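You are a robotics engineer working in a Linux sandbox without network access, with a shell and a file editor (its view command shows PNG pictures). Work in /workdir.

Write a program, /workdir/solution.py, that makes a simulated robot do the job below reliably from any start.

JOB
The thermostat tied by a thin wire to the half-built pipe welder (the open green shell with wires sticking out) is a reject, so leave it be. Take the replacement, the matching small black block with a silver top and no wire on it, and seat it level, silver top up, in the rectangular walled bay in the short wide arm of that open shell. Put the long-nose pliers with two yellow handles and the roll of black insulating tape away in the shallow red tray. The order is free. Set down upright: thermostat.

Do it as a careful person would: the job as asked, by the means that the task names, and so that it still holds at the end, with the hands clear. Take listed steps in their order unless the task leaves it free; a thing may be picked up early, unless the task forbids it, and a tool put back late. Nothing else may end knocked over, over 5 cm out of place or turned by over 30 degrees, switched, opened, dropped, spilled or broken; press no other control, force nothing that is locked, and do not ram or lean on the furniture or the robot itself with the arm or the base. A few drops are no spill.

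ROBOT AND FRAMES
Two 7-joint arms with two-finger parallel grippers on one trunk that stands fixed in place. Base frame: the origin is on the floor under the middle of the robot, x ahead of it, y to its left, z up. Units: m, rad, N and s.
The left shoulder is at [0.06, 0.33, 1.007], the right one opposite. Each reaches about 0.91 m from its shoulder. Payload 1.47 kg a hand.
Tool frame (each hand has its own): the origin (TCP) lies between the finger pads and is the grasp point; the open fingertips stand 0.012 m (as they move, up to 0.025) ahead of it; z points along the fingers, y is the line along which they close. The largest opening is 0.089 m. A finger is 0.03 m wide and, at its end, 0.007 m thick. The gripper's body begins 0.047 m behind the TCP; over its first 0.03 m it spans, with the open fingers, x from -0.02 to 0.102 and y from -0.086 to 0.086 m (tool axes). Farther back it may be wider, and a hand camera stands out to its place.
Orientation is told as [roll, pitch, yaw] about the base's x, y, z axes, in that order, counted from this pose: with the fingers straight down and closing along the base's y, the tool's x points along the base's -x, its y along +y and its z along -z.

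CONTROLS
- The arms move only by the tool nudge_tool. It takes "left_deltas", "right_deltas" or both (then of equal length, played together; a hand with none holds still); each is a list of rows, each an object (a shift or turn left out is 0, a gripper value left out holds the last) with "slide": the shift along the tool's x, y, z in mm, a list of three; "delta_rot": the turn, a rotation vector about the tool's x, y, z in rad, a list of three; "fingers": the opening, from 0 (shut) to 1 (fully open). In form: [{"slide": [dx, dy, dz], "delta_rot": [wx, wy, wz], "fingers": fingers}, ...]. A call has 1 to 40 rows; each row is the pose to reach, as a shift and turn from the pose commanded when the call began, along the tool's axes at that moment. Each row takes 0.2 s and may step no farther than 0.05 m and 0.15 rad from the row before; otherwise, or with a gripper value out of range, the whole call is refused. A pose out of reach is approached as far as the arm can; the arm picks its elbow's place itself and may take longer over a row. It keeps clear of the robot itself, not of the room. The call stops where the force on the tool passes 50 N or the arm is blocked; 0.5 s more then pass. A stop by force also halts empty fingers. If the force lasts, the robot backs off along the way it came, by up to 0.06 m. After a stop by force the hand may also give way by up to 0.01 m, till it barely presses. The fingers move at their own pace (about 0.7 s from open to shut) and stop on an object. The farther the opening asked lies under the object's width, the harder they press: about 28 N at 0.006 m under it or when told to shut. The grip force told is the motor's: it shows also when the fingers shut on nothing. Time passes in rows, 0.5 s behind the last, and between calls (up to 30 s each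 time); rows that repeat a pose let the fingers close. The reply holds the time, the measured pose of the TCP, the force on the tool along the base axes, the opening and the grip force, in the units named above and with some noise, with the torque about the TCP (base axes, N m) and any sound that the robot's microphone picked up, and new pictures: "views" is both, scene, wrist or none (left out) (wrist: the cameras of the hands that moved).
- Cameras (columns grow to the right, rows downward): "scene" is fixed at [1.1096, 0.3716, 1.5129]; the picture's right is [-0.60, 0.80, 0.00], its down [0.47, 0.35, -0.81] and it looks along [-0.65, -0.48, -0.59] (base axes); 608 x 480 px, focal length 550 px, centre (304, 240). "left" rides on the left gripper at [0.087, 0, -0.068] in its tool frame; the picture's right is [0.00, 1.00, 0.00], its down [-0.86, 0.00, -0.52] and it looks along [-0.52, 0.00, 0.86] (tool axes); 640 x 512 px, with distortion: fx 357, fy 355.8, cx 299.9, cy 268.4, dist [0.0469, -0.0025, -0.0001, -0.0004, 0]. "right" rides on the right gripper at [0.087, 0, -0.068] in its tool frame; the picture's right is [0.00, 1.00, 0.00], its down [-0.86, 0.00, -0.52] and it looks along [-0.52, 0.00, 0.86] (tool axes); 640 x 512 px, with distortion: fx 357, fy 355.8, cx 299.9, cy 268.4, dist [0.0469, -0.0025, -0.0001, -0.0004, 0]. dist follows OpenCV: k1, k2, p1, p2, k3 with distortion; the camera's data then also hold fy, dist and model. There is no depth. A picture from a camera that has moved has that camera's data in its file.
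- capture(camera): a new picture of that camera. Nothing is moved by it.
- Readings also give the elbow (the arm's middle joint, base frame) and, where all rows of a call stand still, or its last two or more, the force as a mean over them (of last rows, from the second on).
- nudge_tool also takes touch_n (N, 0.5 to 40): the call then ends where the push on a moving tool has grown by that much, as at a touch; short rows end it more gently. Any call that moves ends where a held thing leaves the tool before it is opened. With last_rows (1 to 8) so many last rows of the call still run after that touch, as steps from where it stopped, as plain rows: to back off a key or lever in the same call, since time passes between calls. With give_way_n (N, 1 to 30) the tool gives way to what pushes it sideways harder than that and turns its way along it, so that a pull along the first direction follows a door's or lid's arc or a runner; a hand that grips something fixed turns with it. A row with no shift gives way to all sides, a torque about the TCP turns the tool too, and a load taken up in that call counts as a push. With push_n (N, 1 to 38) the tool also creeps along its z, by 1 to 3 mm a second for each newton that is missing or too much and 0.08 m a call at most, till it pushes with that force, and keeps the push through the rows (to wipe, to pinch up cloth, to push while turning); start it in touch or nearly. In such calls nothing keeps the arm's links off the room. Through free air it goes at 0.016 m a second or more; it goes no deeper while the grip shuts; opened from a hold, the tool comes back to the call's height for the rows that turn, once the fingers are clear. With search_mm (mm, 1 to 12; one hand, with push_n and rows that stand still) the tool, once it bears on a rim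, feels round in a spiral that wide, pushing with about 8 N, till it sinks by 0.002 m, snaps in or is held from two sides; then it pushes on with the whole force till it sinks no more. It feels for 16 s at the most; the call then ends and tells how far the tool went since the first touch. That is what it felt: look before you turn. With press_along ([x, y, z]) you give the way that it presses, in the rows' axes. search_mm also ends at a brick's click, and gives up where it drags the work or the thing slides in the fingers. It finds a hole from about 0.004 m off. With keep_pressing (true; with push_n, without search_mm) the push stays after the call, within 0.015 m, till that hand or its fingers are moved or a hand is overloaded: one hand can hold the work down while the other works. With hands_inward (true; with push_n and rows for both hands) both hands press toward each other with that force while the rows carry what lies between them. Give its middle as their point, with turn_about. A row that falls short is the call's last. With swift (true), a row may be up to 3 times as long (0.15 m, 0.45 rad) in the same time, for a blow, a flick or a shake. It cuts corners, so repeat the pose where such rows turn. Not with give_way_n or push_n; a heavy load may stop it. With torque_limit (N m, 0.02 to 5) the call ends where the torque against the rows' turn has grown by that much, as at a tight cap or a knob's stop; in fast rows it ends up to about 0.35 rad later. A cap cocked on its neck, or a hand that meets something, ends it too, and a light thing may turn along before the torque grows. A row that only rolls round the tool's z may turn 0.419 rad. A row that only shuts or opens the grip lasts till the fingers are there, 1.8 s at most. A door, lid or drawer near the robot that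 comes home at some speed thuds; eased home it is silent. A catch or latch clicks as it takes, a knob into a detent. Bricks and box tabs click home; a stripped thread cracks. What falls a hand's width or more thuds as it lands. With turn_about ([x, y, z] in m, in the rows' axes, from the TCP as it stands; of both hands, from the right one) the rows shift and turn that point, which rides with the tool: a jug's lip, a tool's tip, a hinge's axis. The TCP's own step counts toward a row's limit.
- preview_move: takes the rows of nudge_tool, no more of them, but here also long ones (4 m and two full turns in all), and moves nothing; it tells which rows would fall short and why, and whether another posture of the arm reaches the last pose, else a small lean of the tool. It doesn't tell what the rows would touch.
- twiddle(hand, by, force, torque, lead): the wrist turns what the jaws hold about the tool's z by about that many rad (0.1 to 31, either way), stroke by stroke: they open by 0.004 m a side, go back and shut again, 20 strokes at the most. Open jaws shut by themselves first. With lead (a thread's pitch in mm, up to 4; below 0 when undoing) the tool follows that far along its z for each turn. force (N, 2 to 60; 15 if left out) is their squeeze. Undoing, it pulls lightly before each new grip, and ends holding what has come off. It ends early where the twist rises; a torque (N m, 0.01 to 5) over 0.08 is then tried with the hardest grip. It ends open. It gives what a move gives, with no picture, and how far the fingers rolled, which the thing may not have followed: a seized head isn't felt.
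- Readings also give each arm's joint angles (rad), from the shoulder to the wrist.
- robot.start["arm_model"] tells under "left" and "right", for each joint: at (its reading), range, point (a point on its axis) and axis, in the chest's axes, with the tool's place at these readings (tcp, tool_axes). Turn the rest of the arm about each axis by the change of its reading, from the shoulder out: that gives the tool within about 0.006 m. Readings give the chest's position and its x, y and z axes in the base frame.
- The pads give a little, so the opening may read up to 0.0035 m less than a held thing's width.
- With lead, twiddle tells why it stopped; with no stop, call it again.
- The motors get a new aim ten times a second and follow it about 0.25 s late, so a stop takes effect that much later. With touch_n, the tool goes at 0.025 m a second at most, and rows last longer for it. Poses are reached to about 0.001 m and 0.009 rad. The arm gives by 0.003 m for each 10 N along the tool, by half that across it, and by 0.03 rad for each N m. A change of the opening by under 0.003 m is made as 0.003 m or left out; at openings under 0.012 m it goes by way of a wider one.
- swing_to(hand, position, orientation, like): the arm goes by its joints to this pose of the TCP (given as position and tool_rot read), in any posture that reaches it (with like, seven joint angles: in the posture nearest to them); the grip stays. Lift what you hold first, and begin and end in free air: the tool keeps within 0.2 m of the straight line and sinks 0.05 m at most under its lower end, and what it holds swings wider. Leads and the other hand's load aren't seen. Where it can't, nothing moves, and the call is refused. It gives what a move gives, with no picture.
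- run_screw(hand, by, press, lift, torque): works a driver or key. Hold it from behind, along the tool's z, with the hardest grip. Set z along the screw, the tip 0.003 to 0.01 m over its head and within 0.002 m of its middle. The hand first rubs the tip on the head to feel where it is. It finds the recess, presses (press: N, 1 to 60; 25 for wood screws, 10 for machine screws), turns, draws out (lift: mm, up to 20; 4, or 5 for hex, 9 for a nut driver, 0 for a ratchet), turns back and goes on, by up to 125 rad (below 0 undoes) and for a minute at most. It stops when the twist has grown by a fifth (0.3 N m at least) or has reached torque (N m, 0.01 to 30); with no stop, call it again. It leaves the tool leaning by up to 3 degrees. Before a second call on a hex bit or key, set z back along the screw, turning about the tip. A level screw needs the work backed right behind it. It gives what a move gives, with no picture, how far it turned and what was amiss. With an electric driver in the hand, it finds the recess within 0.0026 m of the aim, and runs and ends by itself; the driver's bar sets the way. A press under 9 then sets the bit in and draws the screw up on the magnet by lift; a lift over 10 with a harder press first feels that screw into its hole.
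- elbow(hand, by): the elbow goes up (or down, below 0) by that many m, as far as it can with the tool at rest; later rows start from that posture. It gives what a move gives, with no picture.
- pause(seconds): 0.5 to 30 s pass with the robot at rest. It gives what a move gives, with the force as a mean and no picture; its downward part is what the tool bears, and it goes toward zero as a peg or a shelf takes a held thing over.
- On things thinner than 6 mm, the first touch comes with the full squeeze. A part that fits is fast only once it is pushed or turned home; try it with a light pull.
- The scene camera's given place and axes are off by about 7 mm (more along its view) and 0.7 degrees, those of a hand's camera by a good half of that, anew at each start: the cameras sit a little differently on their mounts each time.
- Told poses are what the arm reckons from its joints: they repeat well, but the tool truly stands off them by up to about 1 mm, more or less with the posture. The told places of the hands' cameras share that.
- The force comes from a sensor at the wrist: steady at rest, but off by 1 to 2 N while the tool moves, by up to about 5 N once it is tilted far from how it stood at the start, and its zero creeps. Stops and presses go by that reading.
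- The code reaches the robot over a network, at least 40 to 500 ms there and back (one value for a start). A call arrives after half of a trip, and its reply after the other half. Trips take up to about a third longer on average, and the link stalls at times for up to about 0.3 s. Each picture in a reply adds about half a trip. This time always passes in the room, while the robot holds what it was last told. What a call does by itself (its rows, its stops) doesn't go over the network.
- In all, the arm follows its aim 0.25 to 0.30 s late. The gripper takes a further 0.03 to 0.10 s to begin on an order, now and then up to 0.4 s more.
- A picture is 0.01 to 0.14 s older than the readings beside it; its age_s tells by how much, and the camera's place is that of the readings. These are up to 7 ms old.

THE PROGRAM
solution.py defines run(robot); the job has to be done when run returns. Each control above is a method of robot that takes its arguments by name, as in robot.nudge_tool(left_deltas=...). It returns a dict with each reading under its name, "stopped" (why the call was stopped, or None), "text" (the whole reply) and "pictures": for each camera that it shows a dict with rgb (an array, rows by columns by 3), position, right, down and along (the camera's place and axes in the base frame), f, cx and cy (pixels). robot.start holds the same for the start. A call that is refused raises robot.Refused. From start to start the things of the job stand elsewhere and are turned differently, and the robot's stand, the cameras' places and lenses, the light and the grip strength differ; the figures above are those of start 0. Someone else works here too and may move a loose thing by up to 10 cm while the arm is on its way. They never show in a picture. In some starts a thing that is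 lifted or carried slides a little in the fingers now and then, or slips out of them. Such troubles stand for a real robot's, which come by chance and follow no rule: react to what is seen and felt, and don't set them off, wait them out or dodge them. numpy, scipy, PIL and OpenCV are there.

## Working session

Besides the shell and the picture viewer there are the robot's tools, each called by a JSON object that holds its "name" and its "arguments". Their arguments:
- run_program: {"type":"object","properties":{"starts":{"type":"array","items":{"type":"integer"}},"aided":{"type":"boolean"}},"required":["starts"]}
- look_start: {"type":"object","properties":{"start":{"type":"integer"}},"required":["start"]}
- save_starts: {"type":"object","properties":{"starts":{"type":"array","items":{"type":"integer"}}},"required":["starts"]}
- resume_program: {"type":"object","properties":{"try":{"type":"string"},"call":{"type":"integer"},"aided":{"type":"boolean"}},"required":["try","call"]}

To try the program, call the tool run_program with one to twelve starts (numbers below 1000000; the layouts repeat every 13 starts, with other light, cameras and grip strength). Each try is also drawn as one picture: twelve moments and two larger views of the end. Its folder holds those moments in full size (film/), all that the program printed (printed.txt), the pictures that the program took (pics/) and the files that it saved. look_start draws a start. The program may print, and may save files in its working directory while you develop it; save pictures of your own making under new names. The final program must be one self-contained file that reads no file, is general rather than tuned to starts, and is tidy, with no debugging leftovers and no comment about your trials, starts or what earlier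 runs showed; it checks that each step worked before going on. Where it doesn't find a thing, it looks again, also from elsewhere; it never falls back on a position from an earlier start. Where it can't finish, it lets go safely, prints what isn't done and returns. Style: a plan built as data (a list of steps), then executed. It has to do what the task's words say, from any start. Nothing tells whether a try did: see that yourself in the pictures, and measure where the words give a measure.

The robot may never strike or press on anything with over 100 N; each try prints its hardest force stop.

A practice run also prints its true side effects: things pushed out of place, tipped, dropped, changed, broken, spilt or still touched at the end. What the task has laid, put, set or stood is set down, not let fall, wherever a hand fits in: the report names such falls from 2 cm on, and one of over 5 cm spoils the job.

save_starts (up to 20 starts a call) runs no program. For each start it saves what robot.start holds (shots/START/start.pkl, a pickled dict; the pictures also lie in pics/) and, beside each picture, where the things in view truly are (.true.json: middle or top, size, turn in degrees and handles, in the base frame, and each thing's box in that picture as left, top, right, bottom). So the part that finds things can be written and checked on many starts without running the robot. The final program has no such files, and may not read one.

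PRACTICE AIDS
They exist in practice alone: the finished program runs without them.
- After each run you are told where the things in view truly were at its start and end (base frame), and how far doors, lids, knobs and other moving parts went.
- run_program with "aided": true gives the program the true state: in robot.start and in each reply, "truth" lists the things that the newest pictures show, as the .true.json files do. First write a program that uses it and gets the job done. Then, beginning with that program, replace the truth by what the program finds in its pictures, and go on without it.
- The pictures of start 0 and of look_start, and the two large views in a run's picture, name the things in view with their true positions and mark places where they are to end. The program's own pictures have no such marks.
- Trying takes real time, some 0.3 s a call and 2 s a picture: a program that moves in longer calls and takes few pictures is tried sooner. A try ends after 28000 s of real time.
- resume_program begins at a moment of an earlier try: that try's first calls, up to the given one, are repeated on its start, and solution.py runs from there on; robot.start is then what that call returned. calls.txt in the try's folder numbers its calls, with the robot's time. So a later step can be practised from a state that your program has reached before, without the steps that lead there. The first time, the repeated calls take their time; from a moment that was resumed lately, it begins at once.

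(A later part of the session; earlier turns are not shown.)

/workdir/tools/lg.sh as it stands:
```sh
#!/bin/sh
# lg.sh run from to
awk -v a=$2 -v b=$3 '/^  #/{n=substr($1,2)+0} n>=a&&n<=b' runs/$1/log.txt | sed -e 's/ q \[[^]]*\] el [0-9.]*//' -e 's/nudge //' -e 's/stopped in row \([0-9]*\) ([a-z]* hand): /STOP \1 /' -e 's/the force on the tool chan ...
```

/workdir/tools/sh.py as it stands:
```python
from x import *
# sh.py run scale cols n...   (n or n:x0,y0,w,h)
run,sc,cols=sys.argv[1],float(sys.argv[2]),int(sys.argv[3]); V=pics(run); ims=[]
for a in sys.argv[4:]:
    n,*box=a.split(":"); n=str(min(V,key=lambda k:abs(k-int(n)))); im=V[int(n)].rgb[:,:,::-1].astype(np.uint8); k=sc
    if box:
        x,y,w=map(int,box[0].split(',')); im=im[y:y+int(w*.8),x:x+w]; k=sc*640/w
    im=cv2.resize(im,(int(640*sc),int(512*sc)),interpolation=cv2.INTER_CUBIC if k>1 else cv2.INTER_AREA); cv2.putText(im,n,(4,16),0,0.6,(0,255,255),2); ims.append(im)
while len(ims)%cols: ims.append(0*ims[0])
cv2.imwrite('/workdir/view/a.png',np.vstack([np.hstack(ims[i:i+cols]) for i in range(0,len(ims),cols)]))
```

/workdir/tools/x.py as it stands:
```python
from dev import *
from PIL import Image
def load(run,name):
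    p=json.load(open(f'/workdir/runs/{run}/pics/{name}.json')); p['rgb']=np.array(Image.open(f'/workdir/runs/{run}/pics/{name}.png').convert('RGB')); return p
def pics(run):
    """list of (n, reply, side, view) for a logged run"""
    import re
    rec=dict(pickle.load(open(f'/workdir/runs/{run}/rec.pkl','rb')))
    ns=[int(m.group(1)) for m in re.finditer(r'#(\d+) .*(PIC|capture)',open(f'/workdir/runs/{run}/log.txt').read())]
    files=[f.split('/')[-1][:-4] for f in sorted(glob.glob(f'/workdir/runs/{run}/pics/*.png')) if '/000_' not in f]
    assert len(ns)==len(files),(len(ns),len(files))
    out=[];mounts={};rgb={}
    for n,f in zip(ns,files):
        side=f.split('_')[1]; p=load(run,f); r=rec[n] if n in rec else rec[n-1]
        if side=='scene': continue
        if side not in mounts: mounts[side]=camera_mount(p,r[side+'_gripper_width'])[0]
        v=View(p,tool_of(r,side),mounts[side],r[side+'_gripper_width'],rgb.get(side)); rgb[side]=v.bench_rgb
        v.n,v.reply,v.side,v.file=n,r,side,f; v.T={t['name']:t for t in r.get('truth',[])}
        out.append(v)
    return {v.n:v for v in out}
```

{"name": "run_program", "arguments": {"starts": [3,9,4,1], "aided": true}}

```text
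start 3: the program ran to its end; ended at 437 s after 152 calls; force stops 0; side effects: none; picture: runs/023_start3/film.png
truly, at the start (base frame, m): spare thermostat middle [0.609, -0.002, 0.815], turned 71.0 degrees; thermostat bay of the half-built welder top [0.582, 0.229, 0.802], turned -73.0 degrees; long-nose pliers middle [0.642, -0.078, 0.805], turned -178.0 degrees; thermostat tray middle [0.768, -0.172, 0.817], turned -91.0 degrees; insulating tape middle [0.629, -0.291, 0.809], turned 126.0 degrees; long-nose pliers moving arm middle [0.615, -0.1, 0.805], turned to 0.0 degrees (shut 0.0, open -14.0); cord brown core middle [0.611, 0.207, 0.822]; finished welder flex middle [0.705, -0.346, 0.805]; short red lamp lead middle [0.615, 0.247, 0.826]; short lead sleeve middle [0.619, 0.255, 0.829], turned -23.0 degrees; half-built pipe welder middle [0.589, 0.222, 0.82], turned -73.0 degrees; rubber band middle [0.591, 0.295, 0.822]; long red lamp lead middle [0.652, 0.216, 0.825]; cord blue core middle [0.659, 0.197, 0.823]; bubble wrap middle [0.588, 0.322, 0.82], its own corners [[0.592, 0.369, 0.817], [0.612, 0.295, 0.827], [0.63, 0.283, 0.826], [0.6, 0.365, 0.809]], 44% lying open; splice sleeve middle [0.668, 0.213, 0.827], turned -23.0 degrees
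truly, at the end (base frame, m): spare thermostat middle [0.582, 0.227, 0.817], turned -76.0 degrees; thermostat bay of the half-built welder top [0.582, 0.229, 0.802], turned -73.0 degrees; long-nose pliers middle [0.769, -0.17, 0.809], turned -155.0 degrees; thermostat tray middle [0.772, -0.192, 0.815], turned -91.0 degrees; insulating tape middle [0.816, -0.202, 0.813], turned 37.0 degrees; bubble wrap middle [0.594, 0.496, 0.813], its own corners [[0.598, 0.451, 0.819], [0.562, 0.519, 0.822], [0.555, 0.514, 0.808], [0.592, 0.451, 0.808]], 39% lying open; wrapped heating plate middle [0.595, 0.504, 0.811], turned 118.0 degrees; taped sheet of dot stickers middle [0.537, 0.41, 0.768], its own corners [[0.527, 0.43, 0.748], [0.527, 0.39, 0.748], [0.548, 0.39, 0.788], [0.548, 0.43, 0.788]], 53% lying open; bubble wrap middle [0.588, 0.322, 0.82], its own corners [[0.592, 0.369, 0.817], [0.612, 0.295, 0.827], [0.63, 0.283, 0.826], [0.6, 0.365, 0.809]], 44% lying open; steel stand foot middle [0.622, 0.423, 0.809], turned -63.0 degrees; rubber band middle [0.591, 0.295, 0.822]; half-built pipe welder middle [0.589, 0.222, 0.82], turned -73.0 degrees; taped sheet of dot stickers middle [0.532, 0.305, 0.754], its own corners [[0.518, 0.34, 0.72], [0.518, 0.27, 0.72], [0.548, 0.27, 0.788], [0.548, 0.34, 0.788]], 46% lying open; flat heat sink middle [0.668, 0.458, 0.808], turned 36.0 degrees; short lead sleeve middle [0.619, 0.255, 0.829], turned -22.0 degrees; short red lamp lead middle [0.614, 0.247, 0.826]
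truly, parts that move: long-nose pliers moving arm turns from 0 (shut) to -14 (open) degrees: 0 at the start, -14 to 0 on the way, 0 at the end; finished welder dial turns from 0 (shut) to 240 (open) degrees: 0 at the start, 0 to 0 on the way, 0 at the end
seat the spare thermostat in the shell's bay: dropped; looking again
put the insulating tape in the red tray: dropped; looking again
put the long-nose pliers in the red tray: dropped; looking again
put the long-nose pliers in the red tray: dropped; looking again
put the long-nose pliers in the red tray: the tray is no longer where it was; looking again
done: seat the spare thermostat in the shell's bay
done: put the insulating tape in the red tray
done: put the long-nose pliers in the red tray

start 9: the program ran to its end; ended at 579 s after 166 calls; force stops 0; side effects: spare thermostat tipped; picture: runs/023_start9/film.png
truly, at the start (base frame, m): spare thermostat middle [0.58, -0.03, 0.815], turned -165.0 degrees; thermostat bay of the half-built welder top [0.582, 0.229, 0.802], turned -73.0 degrees; long-nose pliers middle [0.642, -0.078, 0.805], turned -178.0 degrees; thermostat tray middle [0.778, -0.219, 0.82], turned -14.0 degrees; insulating tape middle [0.599, -0.28, 0.809], turned 18.0 degrees; cord brown core middle [0.611, 0.207, 0.822]; black lamp link middle [0.605, 0.231, 0.813]; short red lamp lead middle [0.614, 0.248, 0.826]; half-built pipe welder middle [0.589, 0.222, 0.82], turned -73.0 degrees; short lead sleeve middle [0.619, 0.255, 0.829], turned -23.0 degrees; rubber band middle [0.591, 0.295, 0.822]; long red lamp lead middle [0.652, 0.216, 0.825]; bubble wrap middle [0.588, 0.322, 0.82], its own corners [[0.592, 0.369, 0.817], [0.612, 0.295, 0.827], [0.63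, 0.283, 0.826], [0.6, 0.365, 0.809]], 44% lying open; cord blue core middle [0.659, 0.197, 0.823]; splice sleeve middle [0.668, 0.213, 0.827], turned -23.0 degrees; thermostat capillary middle [0.653, 0.263, 0.823]
truly, at the end (base frame, m): spare thermostat middle [0.597, 0.171, 0.812], turned 40.0 degrees; thermostat bay of the half-built welder top [0.582, 0.229, 0.802], turned -73.0 degrees; long-nose pliers middle [0.77, -0.217, 0.817], turned -148.0 degrees; thermostat tray middle [0.768, -0.207, 0.819], turned -24.0 degrees; insulating tape middle [0.776, -0.158, 0.818], turned -173.0 degrees; bubble wrap middle [0.594, 0.497, 0.813], its own corners [[0.598, 0.451, 0.819], [0.562, 0.519, 0.822], [0.555, 0.514, 0.808], [0.592, 0.451, 0.808]], 39% lying open; wrapped heating plate middle [0.595, 0.504, 0.811], turned 118.0 degrees; taped sheet of dot stickers middle [0.537, 0.411, 0.768], its own corners [[0.527, 0.431, 0.748], [0.527, 0.391, 0.748], [0.548, 0.391, 0.788], [0.548, 0.431, 0.788]], 53% lying open; bubble wrap middle [0.587, 0.322, 0.82], its own corners [[0.592, 0.369, 0.817], [0.612, 0.295, 0.827], [0.63, 0.283, 0.826], [0.6, 0.365, 0.809]], 44% lying open; steel stand foot middle [0.622, 0.423, 0.809], turned -63.0 degrees; rubber band middle [0.591, 0.295, 0.822]; wide sleeve middle [0.643, 0.394, 0.801], turned -33.0 degrees; half-built pipe welder middle [0.589, 0.222, 0.82], turned -73.0 degrees; flat heat sink middle [0.65, 0.536, 0.808], turned 45.0 degrees; taped sheet of dot stickers middle [0.532, 0.305, 0.754], its own corners [[0.518, 0.34, 0.72], [0.518, 0.27, 0.72], [0.548, 0.27, 0.788], [0.548, 0.34, 0.788]], 46% lying open; flat heat sink middle [0.668, 0.458, 0.808], turned 36.0 degrees
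truly, parts that move: long-nose pliers moving arm turns from 0 (shut) to -14 (open) degrees: 0 at the start, -14 to 0 on the way, 0 at the end; wire stripping pliers moving arm turns from 0 (shut) to -9 (open) degrees: 0 at the start, 0 to 0 on the way, 0 at the end
seat the spare thermostat in the shell's bay: dropped; looking again
seat the spare thermostat in the shell's bay: there is no way to move the thermostat
put the insulating tape in the red tray: dropped; looking again
put the long-nose pliers in the red tray: dropped; looking again
put the long-nose pliers in the red tray: the tape is no longer where it was; looking again
put the long-nose pliers in the red tray: the tape is no longer where it was; looking again
put the long-nose pliers in the red tray: the tape is no longer where it was; looking again
put the long-nose pliers in the red tray: the tape is no longer where it was; looking again
seat the spare thermostat in the shell's bay: there is no way to move the thermostat
seat the spare thermostat in the shell's bay: there is no way to move the thermostat
NOT DONE: seat the spare thermostat in the shell's bay
done: put the insulating tape in the red tray
done: put the long-nose pliers in the red tray

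start 4: the program ran to its end; ended at 457 s after 156 calls; force stops 0; side effects: none; picture: runs/023_start4/film.png
truly, at the start (base frame, m): spare thermostat middle [0.66, 0.03, 0.815], turned 73.0 degrees; thermostat bay of the half-built welder top [0.632, 0.279, 0.802], turned -73.0 degrees; long-nose pliers middle [0.692, -0.028, 0.805], turned -178.0 degrees; thermostat tray middle [0.818, -0.122, 0.817], turned -91.0 degrees; insulating tape middle [0.676, -0.203, 0.809], turned -59.0 degrees; cord brown core middle [0.661, 0.257, 0.822]; half-built pipe welder middle [0.639, 0.272, 0.82], turned -73.0 degrees; short red lamp lead middle [0.665, 0.297, 0.826]; rubber band middle [0.641, 0.345, 0.822]; short lead sleeve middle [0.669, 0.305, 0.829], turned -23.0 degrees; long-nose pliers moving arm middle [0.665, -0.05, 0.805], turned to 0.0 degrees (shut 0.0, open -14.0); bubble wrap middle [0.638, 0.372, 0.82], its own corners [[0.642, 0.419, 0.817], [0.662, 0.345, 0.827], [0.68, 0.333, 0.826], [0.65, 0.415, 0.809]], 44% lying open; long red lamp lead middle [0.702, 0.266, 0.825]; cord blue core middle [0.709, 0.247, 0.823]; taped sheet of dot stickers middle [0.582, 0.355, 0.754], its own corners [[0.568, 0.39, 0.72], [0.568, 0.32, 0.72], [0.598, 0.32, 0.788], [0.598, 0.39, 0.788]], 46% lying open; splice sleeve middle [0.718, 0.263, 0.827], turned -23.0 degrees
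truly, at the end (base frame, m): spare thermostat middle [0.631, 0.278, 0.817], turned -77.0 degrees; thermostat bay of the half-built welder top [0.632, 0.279, 0.802], turned -73.0 degrees; long-nose pliers middle [0.814, -0.105, 0.809], turned -150.0 degrees; thermostat tray middle [0.82, -0.122, 0.815], turned -92.0 degrees; insulating tape middle [0.857, -0.14, 0.813], turned 58.0 degrees; bubble wrap middle [0.638, 0.372, 0.82], its own corners [[0.642, 0.419, 0.817], [0.662, 0.345, 0.827], [0.68, 0.333, 0.826], [0.65, 0.415, 0.809]], 44% lying open; taped sheet of dot stickers middle [0.587, 0.46, 0.768], its own corners [[0.577, 0.48, 0.748], [0.577, 0.44, 0.748], [0.598, 0.44, 0.788], [0.598, 0.48, 0.788]], 53% lying open; rubber band middle [0.641, 0.345, 0.822]; steel stand foot middle [0.672, 0.473, 0.809], turned -63.0 degrees; taped sheet of dot stickers middle [0.582, 0.355, 0.754], its own corners [[0.568, 0.39, 0.72], [0.568, 0.32, 0.72], [0.598, 0.32, 0.788], [0.598, 0.39, 0.788]], 46% lying open; half-built pipe welder middle [0.639, 0.272, 0.82], turned -73.0 degrees; short lead sleeve middle [0.669, 0.305, 0.829], turned -22.0 degrees; short red lamp lead middle [0.665, 0.297, 0.826]; wide sleeve middle [0.693, 0.444, 0.801], turned -33.0 degrees; black lamp link middle [0.655, 0.281, 0.813]; thermostat capillary middle [0.703, 0.313, 0.823]
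truly, parts that move: long-nose pliers moving arm turns from 0 (shut) to -14 (open) degrees: 0 at the start, -14 to 0 on the way, 0 at the end; finished welder dial turns from 0 (shut) to 240 (open) degrees: 0 at the start, 0 to 0 on the way, 0 at the end
seat the spare thermostat in the shell's bay: the fingers did not close on the thermostat; looking again
seat the spare thermostat in the shell's bay: dropped; looking again
put the insulating tape in the red tray: dropped; looking again
put the long-nose pliers in the red tray: dropped; looking again
put the long-nose pliers in the red tray: dropped; looking again
done: seat the spare thermostat in the shell's bay
done: put the insulating tape in the red tray
done: put the long-nose pliers in the red tray

start 1: the program ran to its end; ended at 692 s after 251 calls; force stops 0; side effects: spare thermostat tipped; picture: runs/023_start1/film.png
truly, at the start (base frame, m): spare thermostat middle [0.586, -0.013, 0.815], turned 55.0 degrees; thermostat bay of the half-built welder top [0.582, 0.229, 0.802], turned -73.0 degrees; long-nose pliers middle [0.642, -0.078, 0.805], turned -178.0 degrees; thermostat tray middle [0.8, -0.188, 0.818], turned -1.0 degrees; insulating tape middle [0.721, -0.316, 0.813], turned 125.0 degrees; long-nose pliers moving arm middle [0.615, -0.1, 0.805], turned to 0.0 degrees (shut 0.0, open -14.0); cord brown core middle [0.611, 0.207, 0.822]; short red lamp lead middle [0.615, 0.247, 0.826]; half-built pipe welder middle [0.589, 0.222, 0.82], turned -73.0 degrees; short lead sleeve middle [0.619, 0.255, 0.829], turned -23.0 degrees; rubber band middle [0.591, 0.295, 0.822]; finished welder flex middle [0.703, -0.347, 0.806]; long red lamp lead middle [0.652, 0.216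, 0.825]; cord blue core middle [0.659, 0.197, 0.823]; bubble wrap middle [0.588, 0.322, 0.82], its own corners [[0.592, 0.369, 0.817], [0.612, 0.295, 0.827], [0.63, 0.283, 0.826], [0.6, 0.365, 0.809]], 44% lying open; splice sleeve middle [0.668, 0.213, 0.827], turned -23.0 degrees
truly, at the end (base frame, m): spare thermostat middle [0.586, 0.177, 0.812], turned 168.0 degrees; thermostat bay of the half-built welder top [0.583, 0.229, 0.802], turned -73.0 degrees; long-nose pliers middle [0.796, -0.184, 0.814], turned -124.0 degrees; thermostat tray middle [0.802, -0.189, 0.818], turned -1.0 degrees; insulating tape middle [0.783, -0.148, 0.815], turned -38.0 degrees; bubble wrap middle [0.594, 0.496, 0.813], its own corners [[0.598, 0.451, 0.819], [0.562, 0.519, 0.822], [0.555, 0.514, 0.808], [0.592, 0.451, 0.808]], 39% lying open; wrapped heating plate middle [0.595, 0.504, 0.811], turned 118.0 degrees; taped sheet of dot stickers middle [0.537, 0.41, 0.768], its own corners [[0.527, 0.43, 0.748], [0.527, 0.39, 0.748], [0.548, 0.39, 0.788], [0.548, 0.43, 0.788]], 53% lying open; bubble wrap middle [0.588, 0.322, 0.82], its own corners [[0.592, 0.369, 0.817], [0.612, 0.295, 0.827], [0.63, 0.283, 0.826], [0.6, 0.365, 0.809]], 44% lying open; steel stand foot middle [0.622, 0.423, 0.809], turned -63.0 degrees; rubber band middle [0.591, 0.295, 0.822]; wide sleeve middle [0.643, 0.394, 0.801], turned -33.0 degrees; half-built pipe welder middle [0.589, 0.221, 0.82], turned -73.0 degrees; taped sheet of dot stickers middle [0.532, 0.305, 0.754], its own corners [[0.518, 0.34, 0.72], [0.518, 0.27, 0.72], [0.548, 0.27, 0.788], [0.548, 0.34, 0.788]], 46% lying open; short lead sleeve middle [0.619, 0.255, 0.829], turned -23.0 degrees; short red lamp lead middle [0.615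, 0.247, 0.826]
truly, parts that move: long-nose pliers moving arm turns from 0 (shut) to -14 (open) degrees: 0 at the start, -14 to 0 on the way, 0 at the end
seat the spare thermostat in the shell's bay: dropped; looking again
seat the spare thermostat in the shell's bay: dropped; looking again
seat the spare thermostat in the shell's bay: there is no way to move the thermostat
put the insulating tape in the red tray: dropped; looking again
put the long-nose pliers in the red tray: dropped; looking again
put the long-nose pliers in the red tray: the right arm stopped in row 4 (right hand): the held thing left the tool; the commanded pose is now the measured one; looking again
put the long-nose pliers in the red tray: dropped; looking again
put the long-nose pliers in the red tray: the right arm stopped in row 7 (right hand): the held thing left the tool; the commanded pose is now the measured one; looking again
seat the spare thermostat in the shell's bay: there is no way to move the thermostat
seat the spare thermostat in the shell's bay: there is no way to move the thermostat
NOT DONE: seat the spare thermostat in the shell's bay
done: put the insulating tape in the red tray
done: put the long-nose pliers in the red tray
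```

```bash
cd /workdir; for s in 3 9 4 1; do echo "== $s"; grep -E "TUMBLED|^PLAN|^PRINT|^LOCATED (therm|plie|tape)|DROPPING" runs/023_start$s/log.txt | sed -e 's/start \[[^]]*\] place \[[^]]*\] //' -e 's/  */ /g' | cut -c1-175 | head -42; done
```

```text
== 3
LOCATED thermostat [607.9 -4. 800.1 0. 71. ] TRUE [0.609, -0.002, 0.815] yaw 71.0 tilt 0 [0.8, 0.83]
PLAN thermostat left Bay cost 3.4 pads [ 0. 0. 26.] open 16 lean -0>0 tilt 0>0 gaps pick 42.2 place 2.8 body 2.0 2.9s
DROPPING thermostat share over obstacles 0.16 at 0.9600000000000001
PRINT seat the spare thermostat in the shell's bay: dropped; looking again
 TUMBLED thermostat match 0.67 at [567.7 198.1 812.2 82.4 93.3] 8.4s TRUE [0.574, 0.185, 0.816] yaw 108.0 tilt 83 [0.799, 0.833]
LOCATED thermostat [567.7 198.1 812.2 82.4 93.3] TRUE [0.574, 0.185, 0.816] yaw 108.0 tilt 83 [0.799, 0.833]
PLAN thermostat right Bench cost 13.4 pads [ 0. 0. 14.4] open 28 lean 52>-26 tilt 82>5 gaps pick 4.0 place 21.6 body 34.6 3.4s
LOCATED thermostat [571. 127.5 800. 0. 95.7] TRUE [0.572, 0.127, 0.815] yaw -84.0 tilt 0 [0.8, 0.83]
PLAN thermostat left Bay cost 4.2 pads [ 0. 0. 26.] open 16 lean -0>0 tilt 0>0 gaps pick 26.2 place 2.3 body 2.0 2.9s
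LOCATED thermostat [580.7 226.9 802.2 0. 103.3] TRUE [0.582, 0.227, 0.817] yaw -76.0 tilt 0 [0.802, 0.833]
LOCATED tape [ 627.4 -291.4 799. 0.3 -0. ] TRUE [0.629, -0.291, 0.809] yaw 126.0 tilt 0 [0.8, 0.819]
PLAN tape right Tray cost 9.6 pads [ 0. 0. 11.] open 78 lean 19>17 tilt 0>1 gaps pick 57.3 place 4.0 body 9.0 12.4s
DROPPING tape share over obstacles 0.64 at 0.8400000000000001
PRINT put the insulating tape in the red tray: dropped; looking again
LOCATED tape [ 754.2 -186.1 801.8 1.4 0. ] TRUE [0.756, -0.186, 0.813] yaw 98.0 tilt 0 [0.804, 0.823]
LOCATED pliers [666.4 -85.7 800. 0. 2. ] TRUE [0.642, -0.078, 0.805] yaw -178.0 tilt 0 [0.668, -0.085, 0.8]
PLAN tape right Tray cost 10.3 pads [ 0. 0. 11.] open 78 lean 25>24 tilt 1>1 gaps pick 16.1 place 4.0 body 5.0 10.1s
PLAN tape right Tray cost 10.3 pads [ 0. 0. 11.] open 78 lean 25>24 tilt 1>1 gaps pick 16.1 place 4.0 body 5.0 14.8s
LOCATED pliers [666.4 -86. 800. 0. 2. ] TRUE [0.642, -0.078, 0.805] yaw -178.0 tilt 0 [0.668, -0.085, 0.8]
PLAN pliers right Tray cost 4.3 pads [-62. 0. 4.5] open 61 lean 7>6 tilt 0>1 gaps pick 55.0 place 17.0 body 2.0 1.9s
DROPPING pliers share over obstacles 0.84 at 0.78
PRINT put the long-nose pliers in the red tray: dropped; looking again
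LOCATED pliers [ 746.7 -123.7 829. 1.8 18.2] TRUE [0.721, -0.124, 0.834] yaw -162.0 tilt 1 [0.748, -0.123, 0.829]
PLAN pliers right Tray cost 4.9 pads [-55. 0. 4.5] open 61 lean 13>13 tilt 2>1 gaps pick 7.3 place 8.6 body 2.0 2.3s
DROPPING pliers share over obstacles 0.94 at 0.24
PRINT put the long-nose pliers in the red tray: dropped; looking again
LOCATED pliers [ 748.5 -123.7 827.6 3.1 15.3] TRUE [0.723, -0.122, 0.835] yaw -164.0 tilt 0 [0.75, -0.123, 0.83]
PLAN pliers right Tray cost 4.0 pads [-55. 0. 4.5] open 61 lean 12>13 tilt 3>1 gaps pick 4.8 place 8.8 body 2.8 1.8s
PRINT put the long-nose pliers in the red tray: the tray is no longer where it was; looking again
LOCATED pliers [ 750.1 -125. 829.9 3.8 14.7] TRUE [0.724, -0.124, 0.834] yaw -165.0 tilt 1 [0.752, -0.125, 0.829]
PLAN pliers right Tray cost 4.9 pads [-55. 0. 4.5] open 61 lean 13>13 tilt 4>1 gaps pick 7.7 place 9.4 body 2.0 2.0s
LOCATED pliers [ 794.3 -166.6 800.4 0.9 25.2] TRUE [0.769, -0.17, 0.809] yaw -155.0 tilt 0 [0.796, -0.166, 0.804]
LOCATED thermostat [581. 227.2 802. 0. 103.4] TRUE [0.582, 0.227, 0.817] yaw -76.0 tilt 0 [0.802, 0.833]
LOCATED tape [ 816. -201.3 804.1 4. 0.1] TRUE [0.816, -0.202, 0.813] yaw 37.0 tilt 0 [0.804, 0.823]
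LOCATED pliers [ 794. -166.2 800.8 0.8 25.2] TRUE [0.769, -0.17, 0.809] yaw -155.0 tilt 0 [0.796, -0.166, 0.804]
PRINT done: seat the spare thermostat in the shell's bay
PRINT done: put the insulating tape in the red tray
PRINT done: put the long-nose pliers in the red tray
== 9
LOCATED thermostat [581.3 -29.7 800.6 0. 15.3] TRUE [0.58, -0.03, 0.815] yaw -165.0 tilt 0 [0.8, 0.83]
PLAN thermostat left Bay cost 3.3 pads [ 0. 0. 26.] open 16 lean -0>0 tilt 0>0 gaps pick 20.9 place 2.8 body 2.0 3.1s
DROPPING thermostat share over obstacles 0.14 at 0.98
PRINT seat the spare thermostat in the shell's bay: dropped; looking again
 TUMBLED thermostat match 0.77 at [584.9 183.9 813.5 99.4 41.5] 9.1s TRUE [0.597, 0.171, 0.812] yaw 40.0 tilt 88 [0.8, 0.824]
LOCATED thermostat [584.9 183.9 813.5 99.4 41.5] TRUE [0.597, 0.171, 0.812] yaw 40.0 tilt 88 [0.8, 0.824]
PRINT seat the spare thermostat in the shell's bay: there is no way to move the thermostat
LOCATED tape [ 599. -280. 799.2 0.4 0. ] TRUE [0.599, -0.28, 0.809] yaw 18.0 tilt 0 [0.8, 0.819]
PLAN tape right Tray cost 11.7 pads [ 0. 0. 13.8] open 78 lean 19>21 tilt 0>3 gaps pick 72.4 place 4.6 body 7.2 9.2s
DROPPING tape share over obstacles 0.48 at 0.64
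PRINT put the insulating tape in the red tray: dropped; looking again
LOCATED tape [ 619.1 -219.4 803.3 9.3 1.2] TRUE [0.621, -0.222, 0.809] yaw -179.0 tilt 180 [0.8, 0.819]
PLAN tape right Tray cost 11.1 pads [ 0. 0. 11.] open 78 lean 16>16 tilt 9>4 gaps pick 38.4 place 3.6 body 11.8 6.9s
LOCATED tape [ 774. -177.8 810.8 3.2 0.1] TRUE [0.774, -0.178, 0.82] yaw -171.0 tilt 175 [0.807, 0.833]
LOCATED pliers [667.9 -84.9 800. 0. 2.2] TRUE [0.642, -0.078, 0.805] yaw -178.0 tilt 0 [0.668, -0.085, 0.8]
PLAN pliers right Tray cost 6.9 pads [-62. 0. 4.5] open 61 lean 14>11 tilt 0>4 gaps pick 75.5 place 6.4 body 2.0 4.0s
DROPPING pliers share over obstacles 0.72 at 0.9
PRINT put the long-nose pliers in the red tray: dropped; looking again
LOCATED pliers [ 785.8 -183.6 840.7 39. 31.4] TRUE [0.762, -0.195, 0.844] yaw -149.0 tilt 38 [0.786, -0.184, 0.838]
PLAN pliers right Bench cost 13.3 pads [ 0. 0. 37.] open 31 lean 17>13 tilt 39>39 gaps pick 4.8 place 45.9 body 40.4 4.7s
LOCATED pliers [ 664.9 -110.4 800. 0. 55.3] TRUE [0.656, -0.136, 0.805] yaw -125.0 tilt 180 [0.664, -0.11, 0.809]
PLAN tape right Tray cost 10.8 pads [ 0. 0. 13.8] open 78 lean 17>17 tilt 5>4 gaps pick 8.0 place 4.1 body 13.0 3.6s
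PLAN tape right Tray cost 10.8 pads [ 0. 0. 13.8] open 78 lean 17>17 tilt 5>4 gaps pick 8.0 place 4.1 body 13.0 5.2s
PRINT put the long-nose pliers in the red tray: the tape is no longer where it was; looking again
LOCATED pliers [ 665.2 -110.1 800. 0. 55.2] TRUE [0.656, -0.136, 0.805] yaw -125.0 tilt 180 [0.664, -0.11, 0.809]
PLAN tape right Tray cost 11.3 pads [ 0. 0. 11.] open 78 lean 16>16 tilt 5>4 gaps pick 5.4 place 3.6 body 12.0 3.9s
PLAN tape right Tray cost 11.3 pads [ 0. 0. 11.] open 78 lean 16>16 tilt 5>4 gaps pick 5.4 place 3.6 body 12.0 5.8s
PRINT put the long-nose pliers in the red tray: the tape is no longer where it was; looking again
LOCATED pliers [ 664.8 -110. 800. 0. 55.3] TRUE [0.656, -0.136, 0.805] yaw -125.0 tilt 180 [0.664, -0.11, 0.809]
PLAN tape right Tray cost 11.0 pads [ 0. 0. 11.] open 78 lean 16>15 tilt 5>4 gaps pick 5.4 place 3.0 body 5.4 4.9s
PLAN tape right Tray cost 11.0 pads [ 0. 0. 11.] open 78 lean 16>15 tilt 5>4 gaps pick 5.4 place 3.0 body 5.4 6.9s
PRINT put the long-nose pliers in the red tray: the tape is no longer where it was; looking again
LOCATED pliers [ 665.1 -110.7 799.9 0.1 55. ] TRUE [0.656, -0.136, 0.805] yaw -125.0 tilt 180 [0.664, -0.11, 0.809]
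PLAN tape right Tray cost 11.0 pads [ 0. 0. 13.8] open 78 lean 17>17 tilt 5>4 gaps pick 8.0 place 4.1 body 13.0 4.4s
PLAN tape right Tray cost 11.0 pads [ 0. 0. 13.8] open 78 lean 17>17 tilt 5>4 gaps pick 8.0 place 4.1 body 13.0 6.6s
PRINT put the long-nose pliers in the red tray: the tape is no longer where it was; looking again
LOCATED pliers [ 664.6 -110.3 800. 0. 55.2] TRUE [0.656, -0.136, 0.805] yaw -125.0 tilt 180 [0.664, -0.11, 0.809]
 TUMBLED thermostat match 0.78 at [585.6 183.5 813. 95.7 41.6] 5.2s TRUE [0.597, 0.171, 0.812] yaw 40.0 tilt 88 [0.8, 0.824]
LOCATED thermostat [585.6 183.5 813. 95.7 41.6] TRUE [0.597, 0.171, 0.812] yaw 40.0 tilt 88 [0.8, 0.824]
PRINT seat the spare thermostat in the shell's bay: there is no way to move the thermostat
LOCATED tape [ 776.5 -161.9 808.9 3.7 0.1] TRUE [0.776, -0.162, 0.819] yaw -174.0 tilt 176 [0.807, 0.832]
LOCATED pliers [ 665. -110.2 800. 0. 55.1] TRUE [0.656, -0.136, 0.805] yaw -125.0 tilt 180 [0.664, -0.11, 0.809]
== 4
LOCATED thermostat [659.8 29. 800.4 0. 73.5] TRUE [0.66, 0.03, 0.815] yaw 73.0 tilt 0 [0.8, 0.83]
PLAN thermostat left Bay cost 4.0 pads [ 0. 0. 26.] open 16 lean 0>0 tilt 0>0 gaps pick 25.0 place 2.8 body 2.0 3.0s
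PRINT seat the spare thermostat in the shell's bay: the fingers did not close on the thermostat; looking again
LOCATED thermostat [643.9 95.6 800.5 0.1 73. ] TRUE [0.645, 0.097, 0.815] yaw 73.0 tilt 0 [0.8, 0.83]
PLAN thermostat left Bay cost 3.4 pads [ 0. 0. 26.] open 16 lean -0>0 tilt 0>0 gaps pick 40.2 place 2.8 body 2.0 3.8s
DROPPING thermostat share over obstacles 0.2 at 0.9600000000000001
PRINT seat the spare thermostat in the shell's bay: dropped; looking again
 TUMBLED thermostat match 0.76 at [ 616.1 246.5 814.7 87.7 -139.2] 9.2s TRUE [0.621, 0.231, 0.816] yaw 101.0 tilt 83 [0.799, 0.833]
LOCATED thermostat [ 616.1 246.5 814.7 87.7 -139.2] TRUE [0.621, 0.231, 0.816] yaw 101.0 tilt 83 [0.799, 0.833]
PLAN thermostat left Bench cost 13.9 pads [ 0. 0. 15.3] open 35 lean 52>-26 tilt 88>10 gaps pick 5.4 place 5.7 body 36.0 3.9s
LOCATED thermostat [615.4 174.2 800.3 0.1 46.2] TRUE [0.616, 0.175, 0.815] yaw 46.0 tilt 0 [0.8, 0.83]
PLAN thermostat left Bay cost 3.0 pads [ 0. 0. 26.] open 16 lean -0>0 tilt 0>0 gaps pick 35.2 place 3.0 body 2.0 3.3s
LOCATED thermostat [631.1 278.4 802.9 0. 103.1] TRUE [0.631, 0.278, 0.817] yaw -77.0 tilt 0 [0.802, 0.833]
LOCATED tape [ 677.2 -203. 799.2 0.2 0. ] TRUE [0.676, -0.203, 0.809] yaw -59.0 tilt 0 [0.8, 0.819]
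PLAN tape right Tray cost 15.7 pads [ 0. 0. 13.8] open 78 lean 31>31 tilt 0>1 gaps pick 42.0 place 3.5 body 7.0 13.1s
DROPPING tape share over obstacles 0.58 at 0.44
PRINT put the insulating tape in the red tray: dropped; looking again
 TUMBLED tape match 0.59 at [687.1 -76.6 831.5 90.4 -85.3] 4.0s TRUE [0.677, -0.08, 0.831] yaw 107.0 tilt 90 [0.79, 0.872]
LOCATED tape [687.1 -76.6 831.5 90.4 -85.3] TRUE [0.677, -0.08, 0.831] yaw 107.0 tilt 90 [0.79, 0.872]
PLAN tape right Bench cost 26.0 pads [ 0. 0. 31.4] open 74 lean 52>-26 tilt 90>13 gaps pick 15.2 place 16.0 body 37.0 9.7s
LOCATED tape [ 668.2 -139.5 799.8 10.3 -0.1] TRUE [0.664, -0.14, 0.809] yaw 45.0 tilt 0 [0.8, 0.819]
PLAN tape right Tray cost 15.8 pads [ 0. 0. 13.8] open 78 lean 41>32 tilt 10>1 gaps pick 31.1 place 3.3 body 13.0 7.4s
LOCATED tape [ 854.5 -142.4 806. 7.3 -0.1] TRUE [0.856, -0.14, 0.813] yaw 58.0 tilt 0 [0.804, 0.823]
LOCATED pliers [718.5 -34.7 799.9 0.1 2. ] TRUE [0.692, -0.028, 0.805] yaw -178.0 tilt 0 [0.718, -0.035, 0.8]
PLAN pliers right Tray cost 4.0 pads [-62. 0. 4.5] open 61 lean 21>21 tilt 0>1 gaps pick 53.0 place 5.4 body 3.6 1.8s
DROPPING pliers share over obstacles 0.82 at 0.6
PRINT put the long-nose pliers in the red tray: dropped; looking again
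LOCATED pliers [759.5 -70.8 840. 22.2 7.1] TRUE [0.731, -0.065, 0.833] yaw -172.0 tilt 21 [0.758, -0.07, 0.839]
PLAN pliers right Tray cost 4.3 pads [-62. 0. 4.5] open 61 lean 35>14 tilt 22>1 gaps pick 15.4 place 6.6 body 3.6 1.7s
DROPPING pliers share over obstacles 0.88 at 0.48000000000000004
PRINT put the long-nose pliers in the red tray: dropped; looking again
LOCATED pliers [ 766.2 -101.7 840.4 20.2 -1.2] TRUE [0.736, -0.092, 0.836] yaw 179.0 tilt 23 [0.762, -0.101, 0.842]
PLAN pliers right Tray cost 4.5 pads [-62. 0. 4.5] open 61 lean 41>21 tilt 20>0 gaps pick 13.4 place 7.0 body 3.0 2.3s
LOCATED pliers [841.6 -99.3 802.3 0.4 29.8] TRUE [0.814, -0.105, 0.809] yaw -150.0 tilt 0 [0.841, -0.099, 0.804]
LOCATED thermostat [630.9 278.5 802.8 0. 103. ] TRUE [0.631, 0.278, 0.817] yaw -77.0 tilt 0 [0.802, 0.833]
LOCATED tape [ 858.2 -140.9 802.5 1.1 0. ] TRUE [0.857, -0.14, 0.813] yaw 58.0 tilt 0 [0.804, 0.823]
LOCATED pliers [841.4 -99.6 802.5 0.5 29.9] TRUE [0.814, -0.105, 0.809] yaw -150.0 tilt 0 [0.841, -0.099, 0.804]
PRINT done: seat the spare thermostat in the shell's bay
PRINT done: put the insulating tape in the red tray
PRINT done: put the long-nose pliers in the red tray
== 1
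LOCATED thermostat [584.9 -14.8 800.3 0. 55.5] TRUE [0.586, -0.013, 0.815] yaw 55.0 tilt 0 [0.8, 0.83]
PLAN thermostat left Bay cost 3.1 pads [ 0. 0. 26.] open 16 lean -0>0 tilt 0>0 gaps pick 30.6 place 3.0 body 2.2 3.4s
DROPPING thermostat share over obstacles 0.16 at 0.8400000000000001
PRINT seat the spare thermostat in the shell's bay: dropped; looking again
LOCATED thermostat [569.8 178.7 800.8 0. 122.5] TRUE [0.57, 0.178, 0.815] yaw -57.0 tilt 0 [0.8, 0.83]
PLAN thermostat left Bay cost 5.5 pads [ 0. 0. 26.] open 16 lean -0>0 tilt 0>0 gaps pick 2.8 place 2.8 body 2.0 4.3s
DROPPING thermostat share over obstacles 0.9 at 0.52
PRINT seat the spare thermostat in the shell's bay: dropped; looking again
 TUMBLED thermostat match 0.83 at [591.6 193.5 816.7 109.6 168.7] 8.8s TRUE [0.586, 0.177, 0.812] yaw 168.0 tilt 88 [0.8, 0.824]
LOCATED thermostat [591.6 193.5 816.7 109.6 168.7] TRUE [0.586, 0.177, 0.812] yaw 168.0 tilt 88 [0.8, 0.824]
PRINT seat the spare thermostat in the shell's bay: there is no way to move the thermostat
LOCATED tape [ 719.6 -316. 800.2 0.3 0. ] TRUE [0.721, -0.316, 0.813] yaw 125.0 tilt 6 [0.799, 0.827]
PLAN tape right Tray cost 15.7 pads [ 0. 0. 11.] open 78 lean 13>11 tilt 0>2 gaps pick 28.6 place 2.0 body 11.0 6.8s
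DROPPING tape share over obstacles 0.68 at 0.30000000000000004
PRINT put the insulating tape in the red tray: dropped; looking again
 TUMBLED tape match 0.69 at [ 736.6 -272.6 823.6 52.9 -177.4] 9.3s TRUE [0.733, -0.279, 0.83] yaw 135.0 tilt 54 [0.794, 0.866]
LOCATED tape [ 736.6 -272.6 823.6 52.9 -177.4] TRUE [0.733, -0.279, 0.83] yaw 135.0 tilt 54 [0.794, 0.866]
PLAN tape right Bench cost 19.8 pads [ 0. 0. 32.7] open 74 lean 26>-26 tilt 53>1 gaps pick 13.3 place 8.6 body 33.0 17.7s
LOCATED tape [ 669.7 -201.2 798.7 0.8 0. ] TRUE [0.67, -0.201, 0.809] yaw 10.0 tilt 0 [0.8, 0.819]
PLAN tape right Tray cost 13.7 pads [ 0. 0. 11.] open 78 lean 13>11 tilt 1>2 gaps pick 36.4 place 4.0 body 13.0 6.9s
LOCATED tape [ 783.7 -150.6 803.3 1.8 -0. ] TRUE [0.785, -0.15, 0.815] yaw 39.0 tilt 2 [0.804, 0.826]
LOCATED pliers [666.9 -85. 799.9 0.1 2.2] TRUE [0.642, -0.078, 0.805] yaw -178.0 tilt 0 [0.668, -0.085, 0.8]
PLAN pliers right Tray cost 6.7 pads [-62. 0. 4.5] open 61 lean 21>19 tilt 0>2 gaps pick 89.1 place 5.8 body 2.0 1.9s
DROPPING pliers share over obstacles 0.78 at 0.54
PRINT put the long-nose pliers in the red tray: dropped; looking again
LOCATED pliers [732.7 -85.7 799.9 0.1 43.3] TRUE [0.709, -0.097, 0.807] yaw -137.0 tilt 2 [0.734, -0.085, 0.803]
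PLAN pliers right Tray cost 7.5 pads [-62. 0. 4.5] open 61 lean 14>12 tilt 0>2 gaps pick 6.0 place 6.4 body 3.0 2.1s
PRINT put the long-nose pliers in the red tray: the right arm stopped in row 4 (right hand): the held thing left the tool; the commanded pose is now the measured one; looking 
LOCATED pliers [738. -85.4 799.9 0.1 49.7] TRUE [0.716, -0.1, 0.807] yaw -130.0 tilt 2 [0.739, -0.085, 0.803]
PLAN pliers right Bench cost 13.6 pads [0. 0. 4.3] open 25 lean -0>-0 tilt 0>0 gaps pick 26.1 place 60.0 body 37.6 2.8s
LOCATED pliers [ 670.2 -109.4 799.9 0.1 49.9] TRUE [0.648, -0.124, 0.805] yaw -130.0 tilt 0 [0.671, -0.109, 0.8]
PLAN pliers right Tray cost 7.5 pads [-62. 0. 4.5] open 61 lean 14>12 tilt 0>2 gaps pick 62.4 place 5.8 body 2.8 2.1s
DROPPING pliers share over obstacles 0.72 at 0.38
PRINT put the long-nose pliers in the red tray: dropped; looking again
LOCATED pliers [ 706. -117.1 799.9 0.1 57.6] TRUE [0.686, -0.134, 0.805] yaw -122.0 tilt 0 [0.707, -0.116, 0.8]
PLAN pliers right Tray cost 7.1 pads [-62. 0. 4.5] open 61 lean 21>19 tilt 0>2 gaps pick 18.0 place 5.4 body 3.0 1.7s
PRINT put the long-nose pliers in the red tray: the right arm stopped in row 7 (right hand): the held thing left the tool; the commanded pose is now the measured one; looking 
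LOCATED pliers [ 710.5 -109.7 799.9 0.1 77.9] TRUE [0.697, -0.133, 0.805] yaw -102.0 tilt 0 [0.711, -0.109, 0.8]
PLAN pliers right Bench cost 10.9 pads [0. 0. 4.3] open 25 lean -0>-0 tilt 0>0 gaps pick 22.7 place 41.5 body 35.8 2.2s
LOCATED pliers [ 683.3 -120.8 799.9 0.1 85.5] TRUE [0.674, -0.146, 0.805] yaw -94.0 tilt 0 [0.684, -0.12, 0.8]
 TUMBLED thermostat match 0.81 at [591. 192.6 814.6 102.7 -11.2] 6.8s TRUE [0.586, 0.177, 0.812] yaw 168.0 tilt 88 [0.8, 0.824]
LOCATED thermostat [591. 192.6 814.6 102.7 -11.2] TRUE [0.586, 0.177, 0.812] yaw 168.0 tilt 88 [0.8, 0.824]
```

```bash
cd /workdir; tools/lg.sh 023_start4 4 11 150; echo; grep -n "TUMBLED therm" -B3 runs/023_start9/log.txt | grep PIC | head -3 | cut -c1-60;  grep -n "TUMBLED therm" -B3 runs/023_start1/log.txt | grep PIC | head -3| cut -c1-60; grep -E "refit tape|^PLAN tape" -B1 runs/023_start9/log.txt | cut -c1-170 | tail -32
```

```text
  #4 25.5 l n=10 [0.5549, 0.1454, 1.1398] w 0.0364 0.0 F [-0.4, -0.3, 0.3]  PIC 
    mount 0.87 [ 1.6  0.3  2.4  0.9  2.3 -3.2]
    spot shell r=0.36 5.0s 0.99*0.97 [631.1 279.9 800.1   0.   17. ]
    spot thermostat r=0.36 2.4s 0.96*0.92 [659.   28.9 800.    0.   73.7]
  #5 36.9 l n=8 [0.5703, 0.2853, 0.9256] w 0.0364 0.0 F [-0.1, -0.4, 0.4]  PIC 
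    spot shell r=0.03 3.0s 0.95*0.97 [632.1 279.2 800.3   0.   16.8] 0.81*0.45 [628.9 289.7 799.6   0.   16.9]
LOCATED shell [632.1 279.2 800.3   0.   16.8] TRUE [0.632, 0.279, 0.802] yaw -73.0 tilt None None
  #6 42.1 l n=7 [0.6044, 0.0562, 0.9054] w 0.0364 0.0 F [0.1, -0.2, 0.5]  PIC 
    spot thermostat r=0.03 0.3s 1.00*0.94 [659.8  29.  800.4   0.   73.5]
    spot pliers r=0.012 0.2s
LOCATED thermostat [659.8  29.  800.4   0.   73.5] TRUE [0.66, 0.03, 0.815] yaw 73.0 tilt 0 [0.8, 0.83]
PLAN thermostat left Bay cost 4.0 pads [ 0.  0. 26.] open 16 lean 0>0 tilt 0>0 start [ 659.8   29.   800.4    0.  -106.5] place [632.1 279.2 802.3   0
  #7 48.7 l n=12 [0.6593, 0.0289, 0.9005] w 0.0164 0.0 F [0.2, -0.2, 0.2]  PIC 
    refit thermostat support 0.88 moved [-0.5 -0.   0.1 -0.2 -3.   0.7] TRUE [0.66, 0.03, 0.815] yaw 73.0 tilt 0 [0.8, 0.83]
  #8 49.9 l n=2 [0.6598, 0.0293, 0.8763] w 0.0164 0.0 F [0.5, -0.3, 0.6]   
  #9 51.9 l n=7 [0.6602, 0.0296, 0.8456] w 0.0164 0.0 F [0.4, -0.2, 0.6] touch  
  #10 52.9 l n=1 [0.6603, 0.0296, 0.8457] w 0.0 21.1 F [0.4, -0.2, 0.4]   
PRINT seat the spare thermostat in the shell's bay: the fingers did not close on the thermostat; looking again
  #11 54.2 l n=3 [0.6599, 0.0291, 0.8854] w 0.0 21.2 F [0.3, -0.2, 0.2]   

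58-  #24 110.6 nudge l n=7 [0.4686, 0.2401, 0.8908] w 0.036 
59-  #25 112.6 nudge l n=5 [0.5076, 0.2325, 0.9264] w 0.036 
60-  #26 114.2 nudge l n=3 [0.4948, 0.1738, 0.9262] w 0.036 
77-  #33 132.2 nudge l n=6 [0.4693, 0.2265, 0.8914] w 0.036 
78-  #34 133.9 nudge l n=5 [0.5088, 0.2172, 0.9259] w 0.036 
79-  #35 135.2 nudge l n=3 [0.493, 0.1586, 0.9253] w 0.036 0
PLAN tape right Tray cost 11.7 pads [ 0.   0.  13.8] open 78 lean 19>21 tilt 0>3 start [ 599.  -280.   799.2    0.4    0. ] place [ 762.9 -181.   805.5    3.   -44. ] gap
  #30 146.8 nudge r n=4 [0.5925, -0.2804, 0.8854] w 0.078 0.1 F [-0.1, -0.2, 0.3] q [0.5, 0.1, -0.4, 2.2, 0.0, 0.4, 0.1] el 1.2902  PIC 
    refit tape support 0.98 moved [ -0.4  -0.4  -0.7 -19.4  11.8   0. ] TRUE [0.599, -0.28, 0.809] yaw 18.0 tilt 0 [0.8, 0.819]
--
LOCATED tape [ 619.1 -219.4  803.3    9.3    1.2] TRUE [0.621, -0.222, 0.809] yaw -179.0 tilt 180 [0.8, 0.819]
PLAN tape right Tray cost 11.1 pads [ 0.  0. 11.] open 78 lean 16>16 tilt 9>4 start [ 619.1 -219.4  803.3    9.3   16.1] place [ 772.2 -176.5  809.5    4.1   24.3] gaps p
  #40 179.9 nudge r n=5 [0.6145, -0.2293, 0.8845] w 0.0776 0.1 F [0.2, -0.7, 0.1] q [0.3, 0.3, -0.2, 2.0, 0.4, 0.6, -0.4] el 1.2769  PIC 
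    refit tape support 0.98 moved [  0.9  -2.1  -1.5 -69.5 -59.9   0. ] TRUE [0.621, -0.222, 0.809] yaw -179.0 tilt 180 [0.8, 0.819]
--
LOCATED pliers [ 664.9 -110.4  800.     0.    55.3] TRUE [0.656, -0.136, 0.805] yaw -125.0 tilt 180 [0.664, -0.11, 0.809]
PLAN tape right Tray cost 10.8 pads [ 0.   0.  13.8] open 78 lean 17>17 tilt 5>4 start [ 773.7 -177.1  809.5    4.6   30.1] place [ 767.  -164.8  808.7    4.    35.8] gap
PLAN tape right Tray cost 10.8 pads [ 0.   0.  13.8] open 78 lean 17>17 tilt 5>4 start [ 773.7 -177.1  809.5    4.6   30.1] place [ 767.  -164.8  808.7    4.    35.8] gap
  #79 287.0 nudge r n=9 [0.7719, -0.1826, 0.8958] w 0.078 0.0 F [-0.1, -0.4, 0.1] q [0.2, 0.8, -0.1, 1.2, 0.3, 1.0, -0.5] el 1.173  PIC 
    refit tape support 0.04 moved [ 1.  -1.9 -0.  -1.2 -0.8 -0. ] TRUE [0.776, -0.162, 0.819] yaw -174.0 tilt 176 [0.807, 0.832]
--
LOCATED pliers [ 665.2 -110.1  800.     0.    55.2] TRUE [0.656, -0.136, 0.805] yaw -125.0 tilt 180 [0.664, -0.11, 0.809]
PLAN tape right Tray cost 11.3 pads [ 0.  0. 11.] open 78 lean 16>16 tilt 5>4 start [ 773.7 -177.1  809.5    4.6   15.1] place [ 764.8 -166.   808.9    3.9   20.7] gaps p
PLAN tape right Tray cost 11.3 pads [ 0.  0. 11.] open 78 lean 16>16 tilt 5>4 start [ 773.7 -177.1  809.5    4.6   15.1] place [ 764.8 -166.   808.9    3.9   20.7] gaps p
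  #83 304.0 nudge r n=9 [0.7683, -0.1818, 0.8908] w 0.0776 0.0 F [-0.2, -0.4, 0.3] q [0.3, 0.8, -0.2, 1.2, 0.3, 0.9, -0.2] el 1.1791  PIC 
    refit tape support 0.04 moved [-2.9 -1.6 -0.  -0.1  0.7 -0. ] TRUE [0.776, -0.162, 0.819] yaw -174.0 tilt 176 [0.807, 0.832]
--
LOCATED pliers [ 664.8 -110.   800.     0.    55.3] TRUE [0.656, -0.136, 0.805] yaw -125.0 tilt 180 [0.664, -0.11, 0.809]
PLAN tape right Tray cost 11.0 pads [ 0.  0. 11.] open 78 lean 16>15 tilt 5>4 start [ 773.7 -177.1  809.5    4.6   15.1] place [ 758.2 -165.4  809.3    4.     5.6] gaps p
PLAN tape right Tray cost 11.0 pads [ 0.  0. 11.] open 78 lean 16>15 tilt 5>4 start [ 773.7 -177.1  809.5    4.6   15.1] place [ 758.2 -165.4  809.3    4.     5.6] gaps p
  #87 323.2 nudge r n=9 [0.7679, -0.1814, 0.8915] w 0.0776 0.1 F [0.0, -0.8, 0.2] q [0.3, 0.8, -0.2, 1.2, 0.3, 0.9, -0.2] el 1.1811  PIC 
    refit tape support 0.04 moved [-3.3 -0.9  0.  -0.4  0.6 -0. ] TRUE [0.776, -0.162, 0.819] yaw -174.0 tilt 176 [0.807, 0.832]
--
LOCATED pliers [ 665.1 -110.7  799.9    0.1   55. ] TRUE [0.656, -0.136, 0.805] yaw -125.0 tilt 180 [0.664, -0.11, 0.809]
PLAN tape right Tray cost 11.0 pads [ 0.   0.  13.8] open 78 lean 17>17 tilt 5>4 start [ 773.7 -177.1  809.5    4.6   30.1] place [ 767.2 -165.   808.6    4.    35.6] gap
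PLAN tape right Tray cost 11.0 pads [ 0.   0.  13.8] open 78 lean 17>17 tilt 5>4 start [ 773.7 -177.1  809.5    4.6   30.1] place [ 767.2 -165.   808.6    4.    35.6] gap
  #91 341.1 nudge r n=9 [0.7721, -0.1828, 0.896] w 0.0784 0.1 F [0.3, -0.6, -0.2] q [0.3, 0.8, -0.1, 1.2, 0.3, 0.9, -0.5] el 1.1729  PIC 
    refit tape support 0.04 moved [ 0.6 -3.  -0.  -1.4 -0.2 -0. ] TRUE [0.776, -0.162, 0.819] yaw -174.0 tilt 176 [0.807, 0.832]
```

```bash
cd /workdir/tools; python sh.py 023_start9 0.8 3 24:150,60,340 25:150,60,340 26:100,60,340; cp ../view/a.png ../view/b.png; python sh.py 023_start1 0.8 3 33:150,60,340 34:150,60,340 35:100,60,340; python -c "
import cv2,numpy as np
cv2.imwrite('../view/a.png',np.vstack([cv2.imread('../view/b.png'),cv2.imread('../view/a.png')]))"
```

```text
(no output)
```

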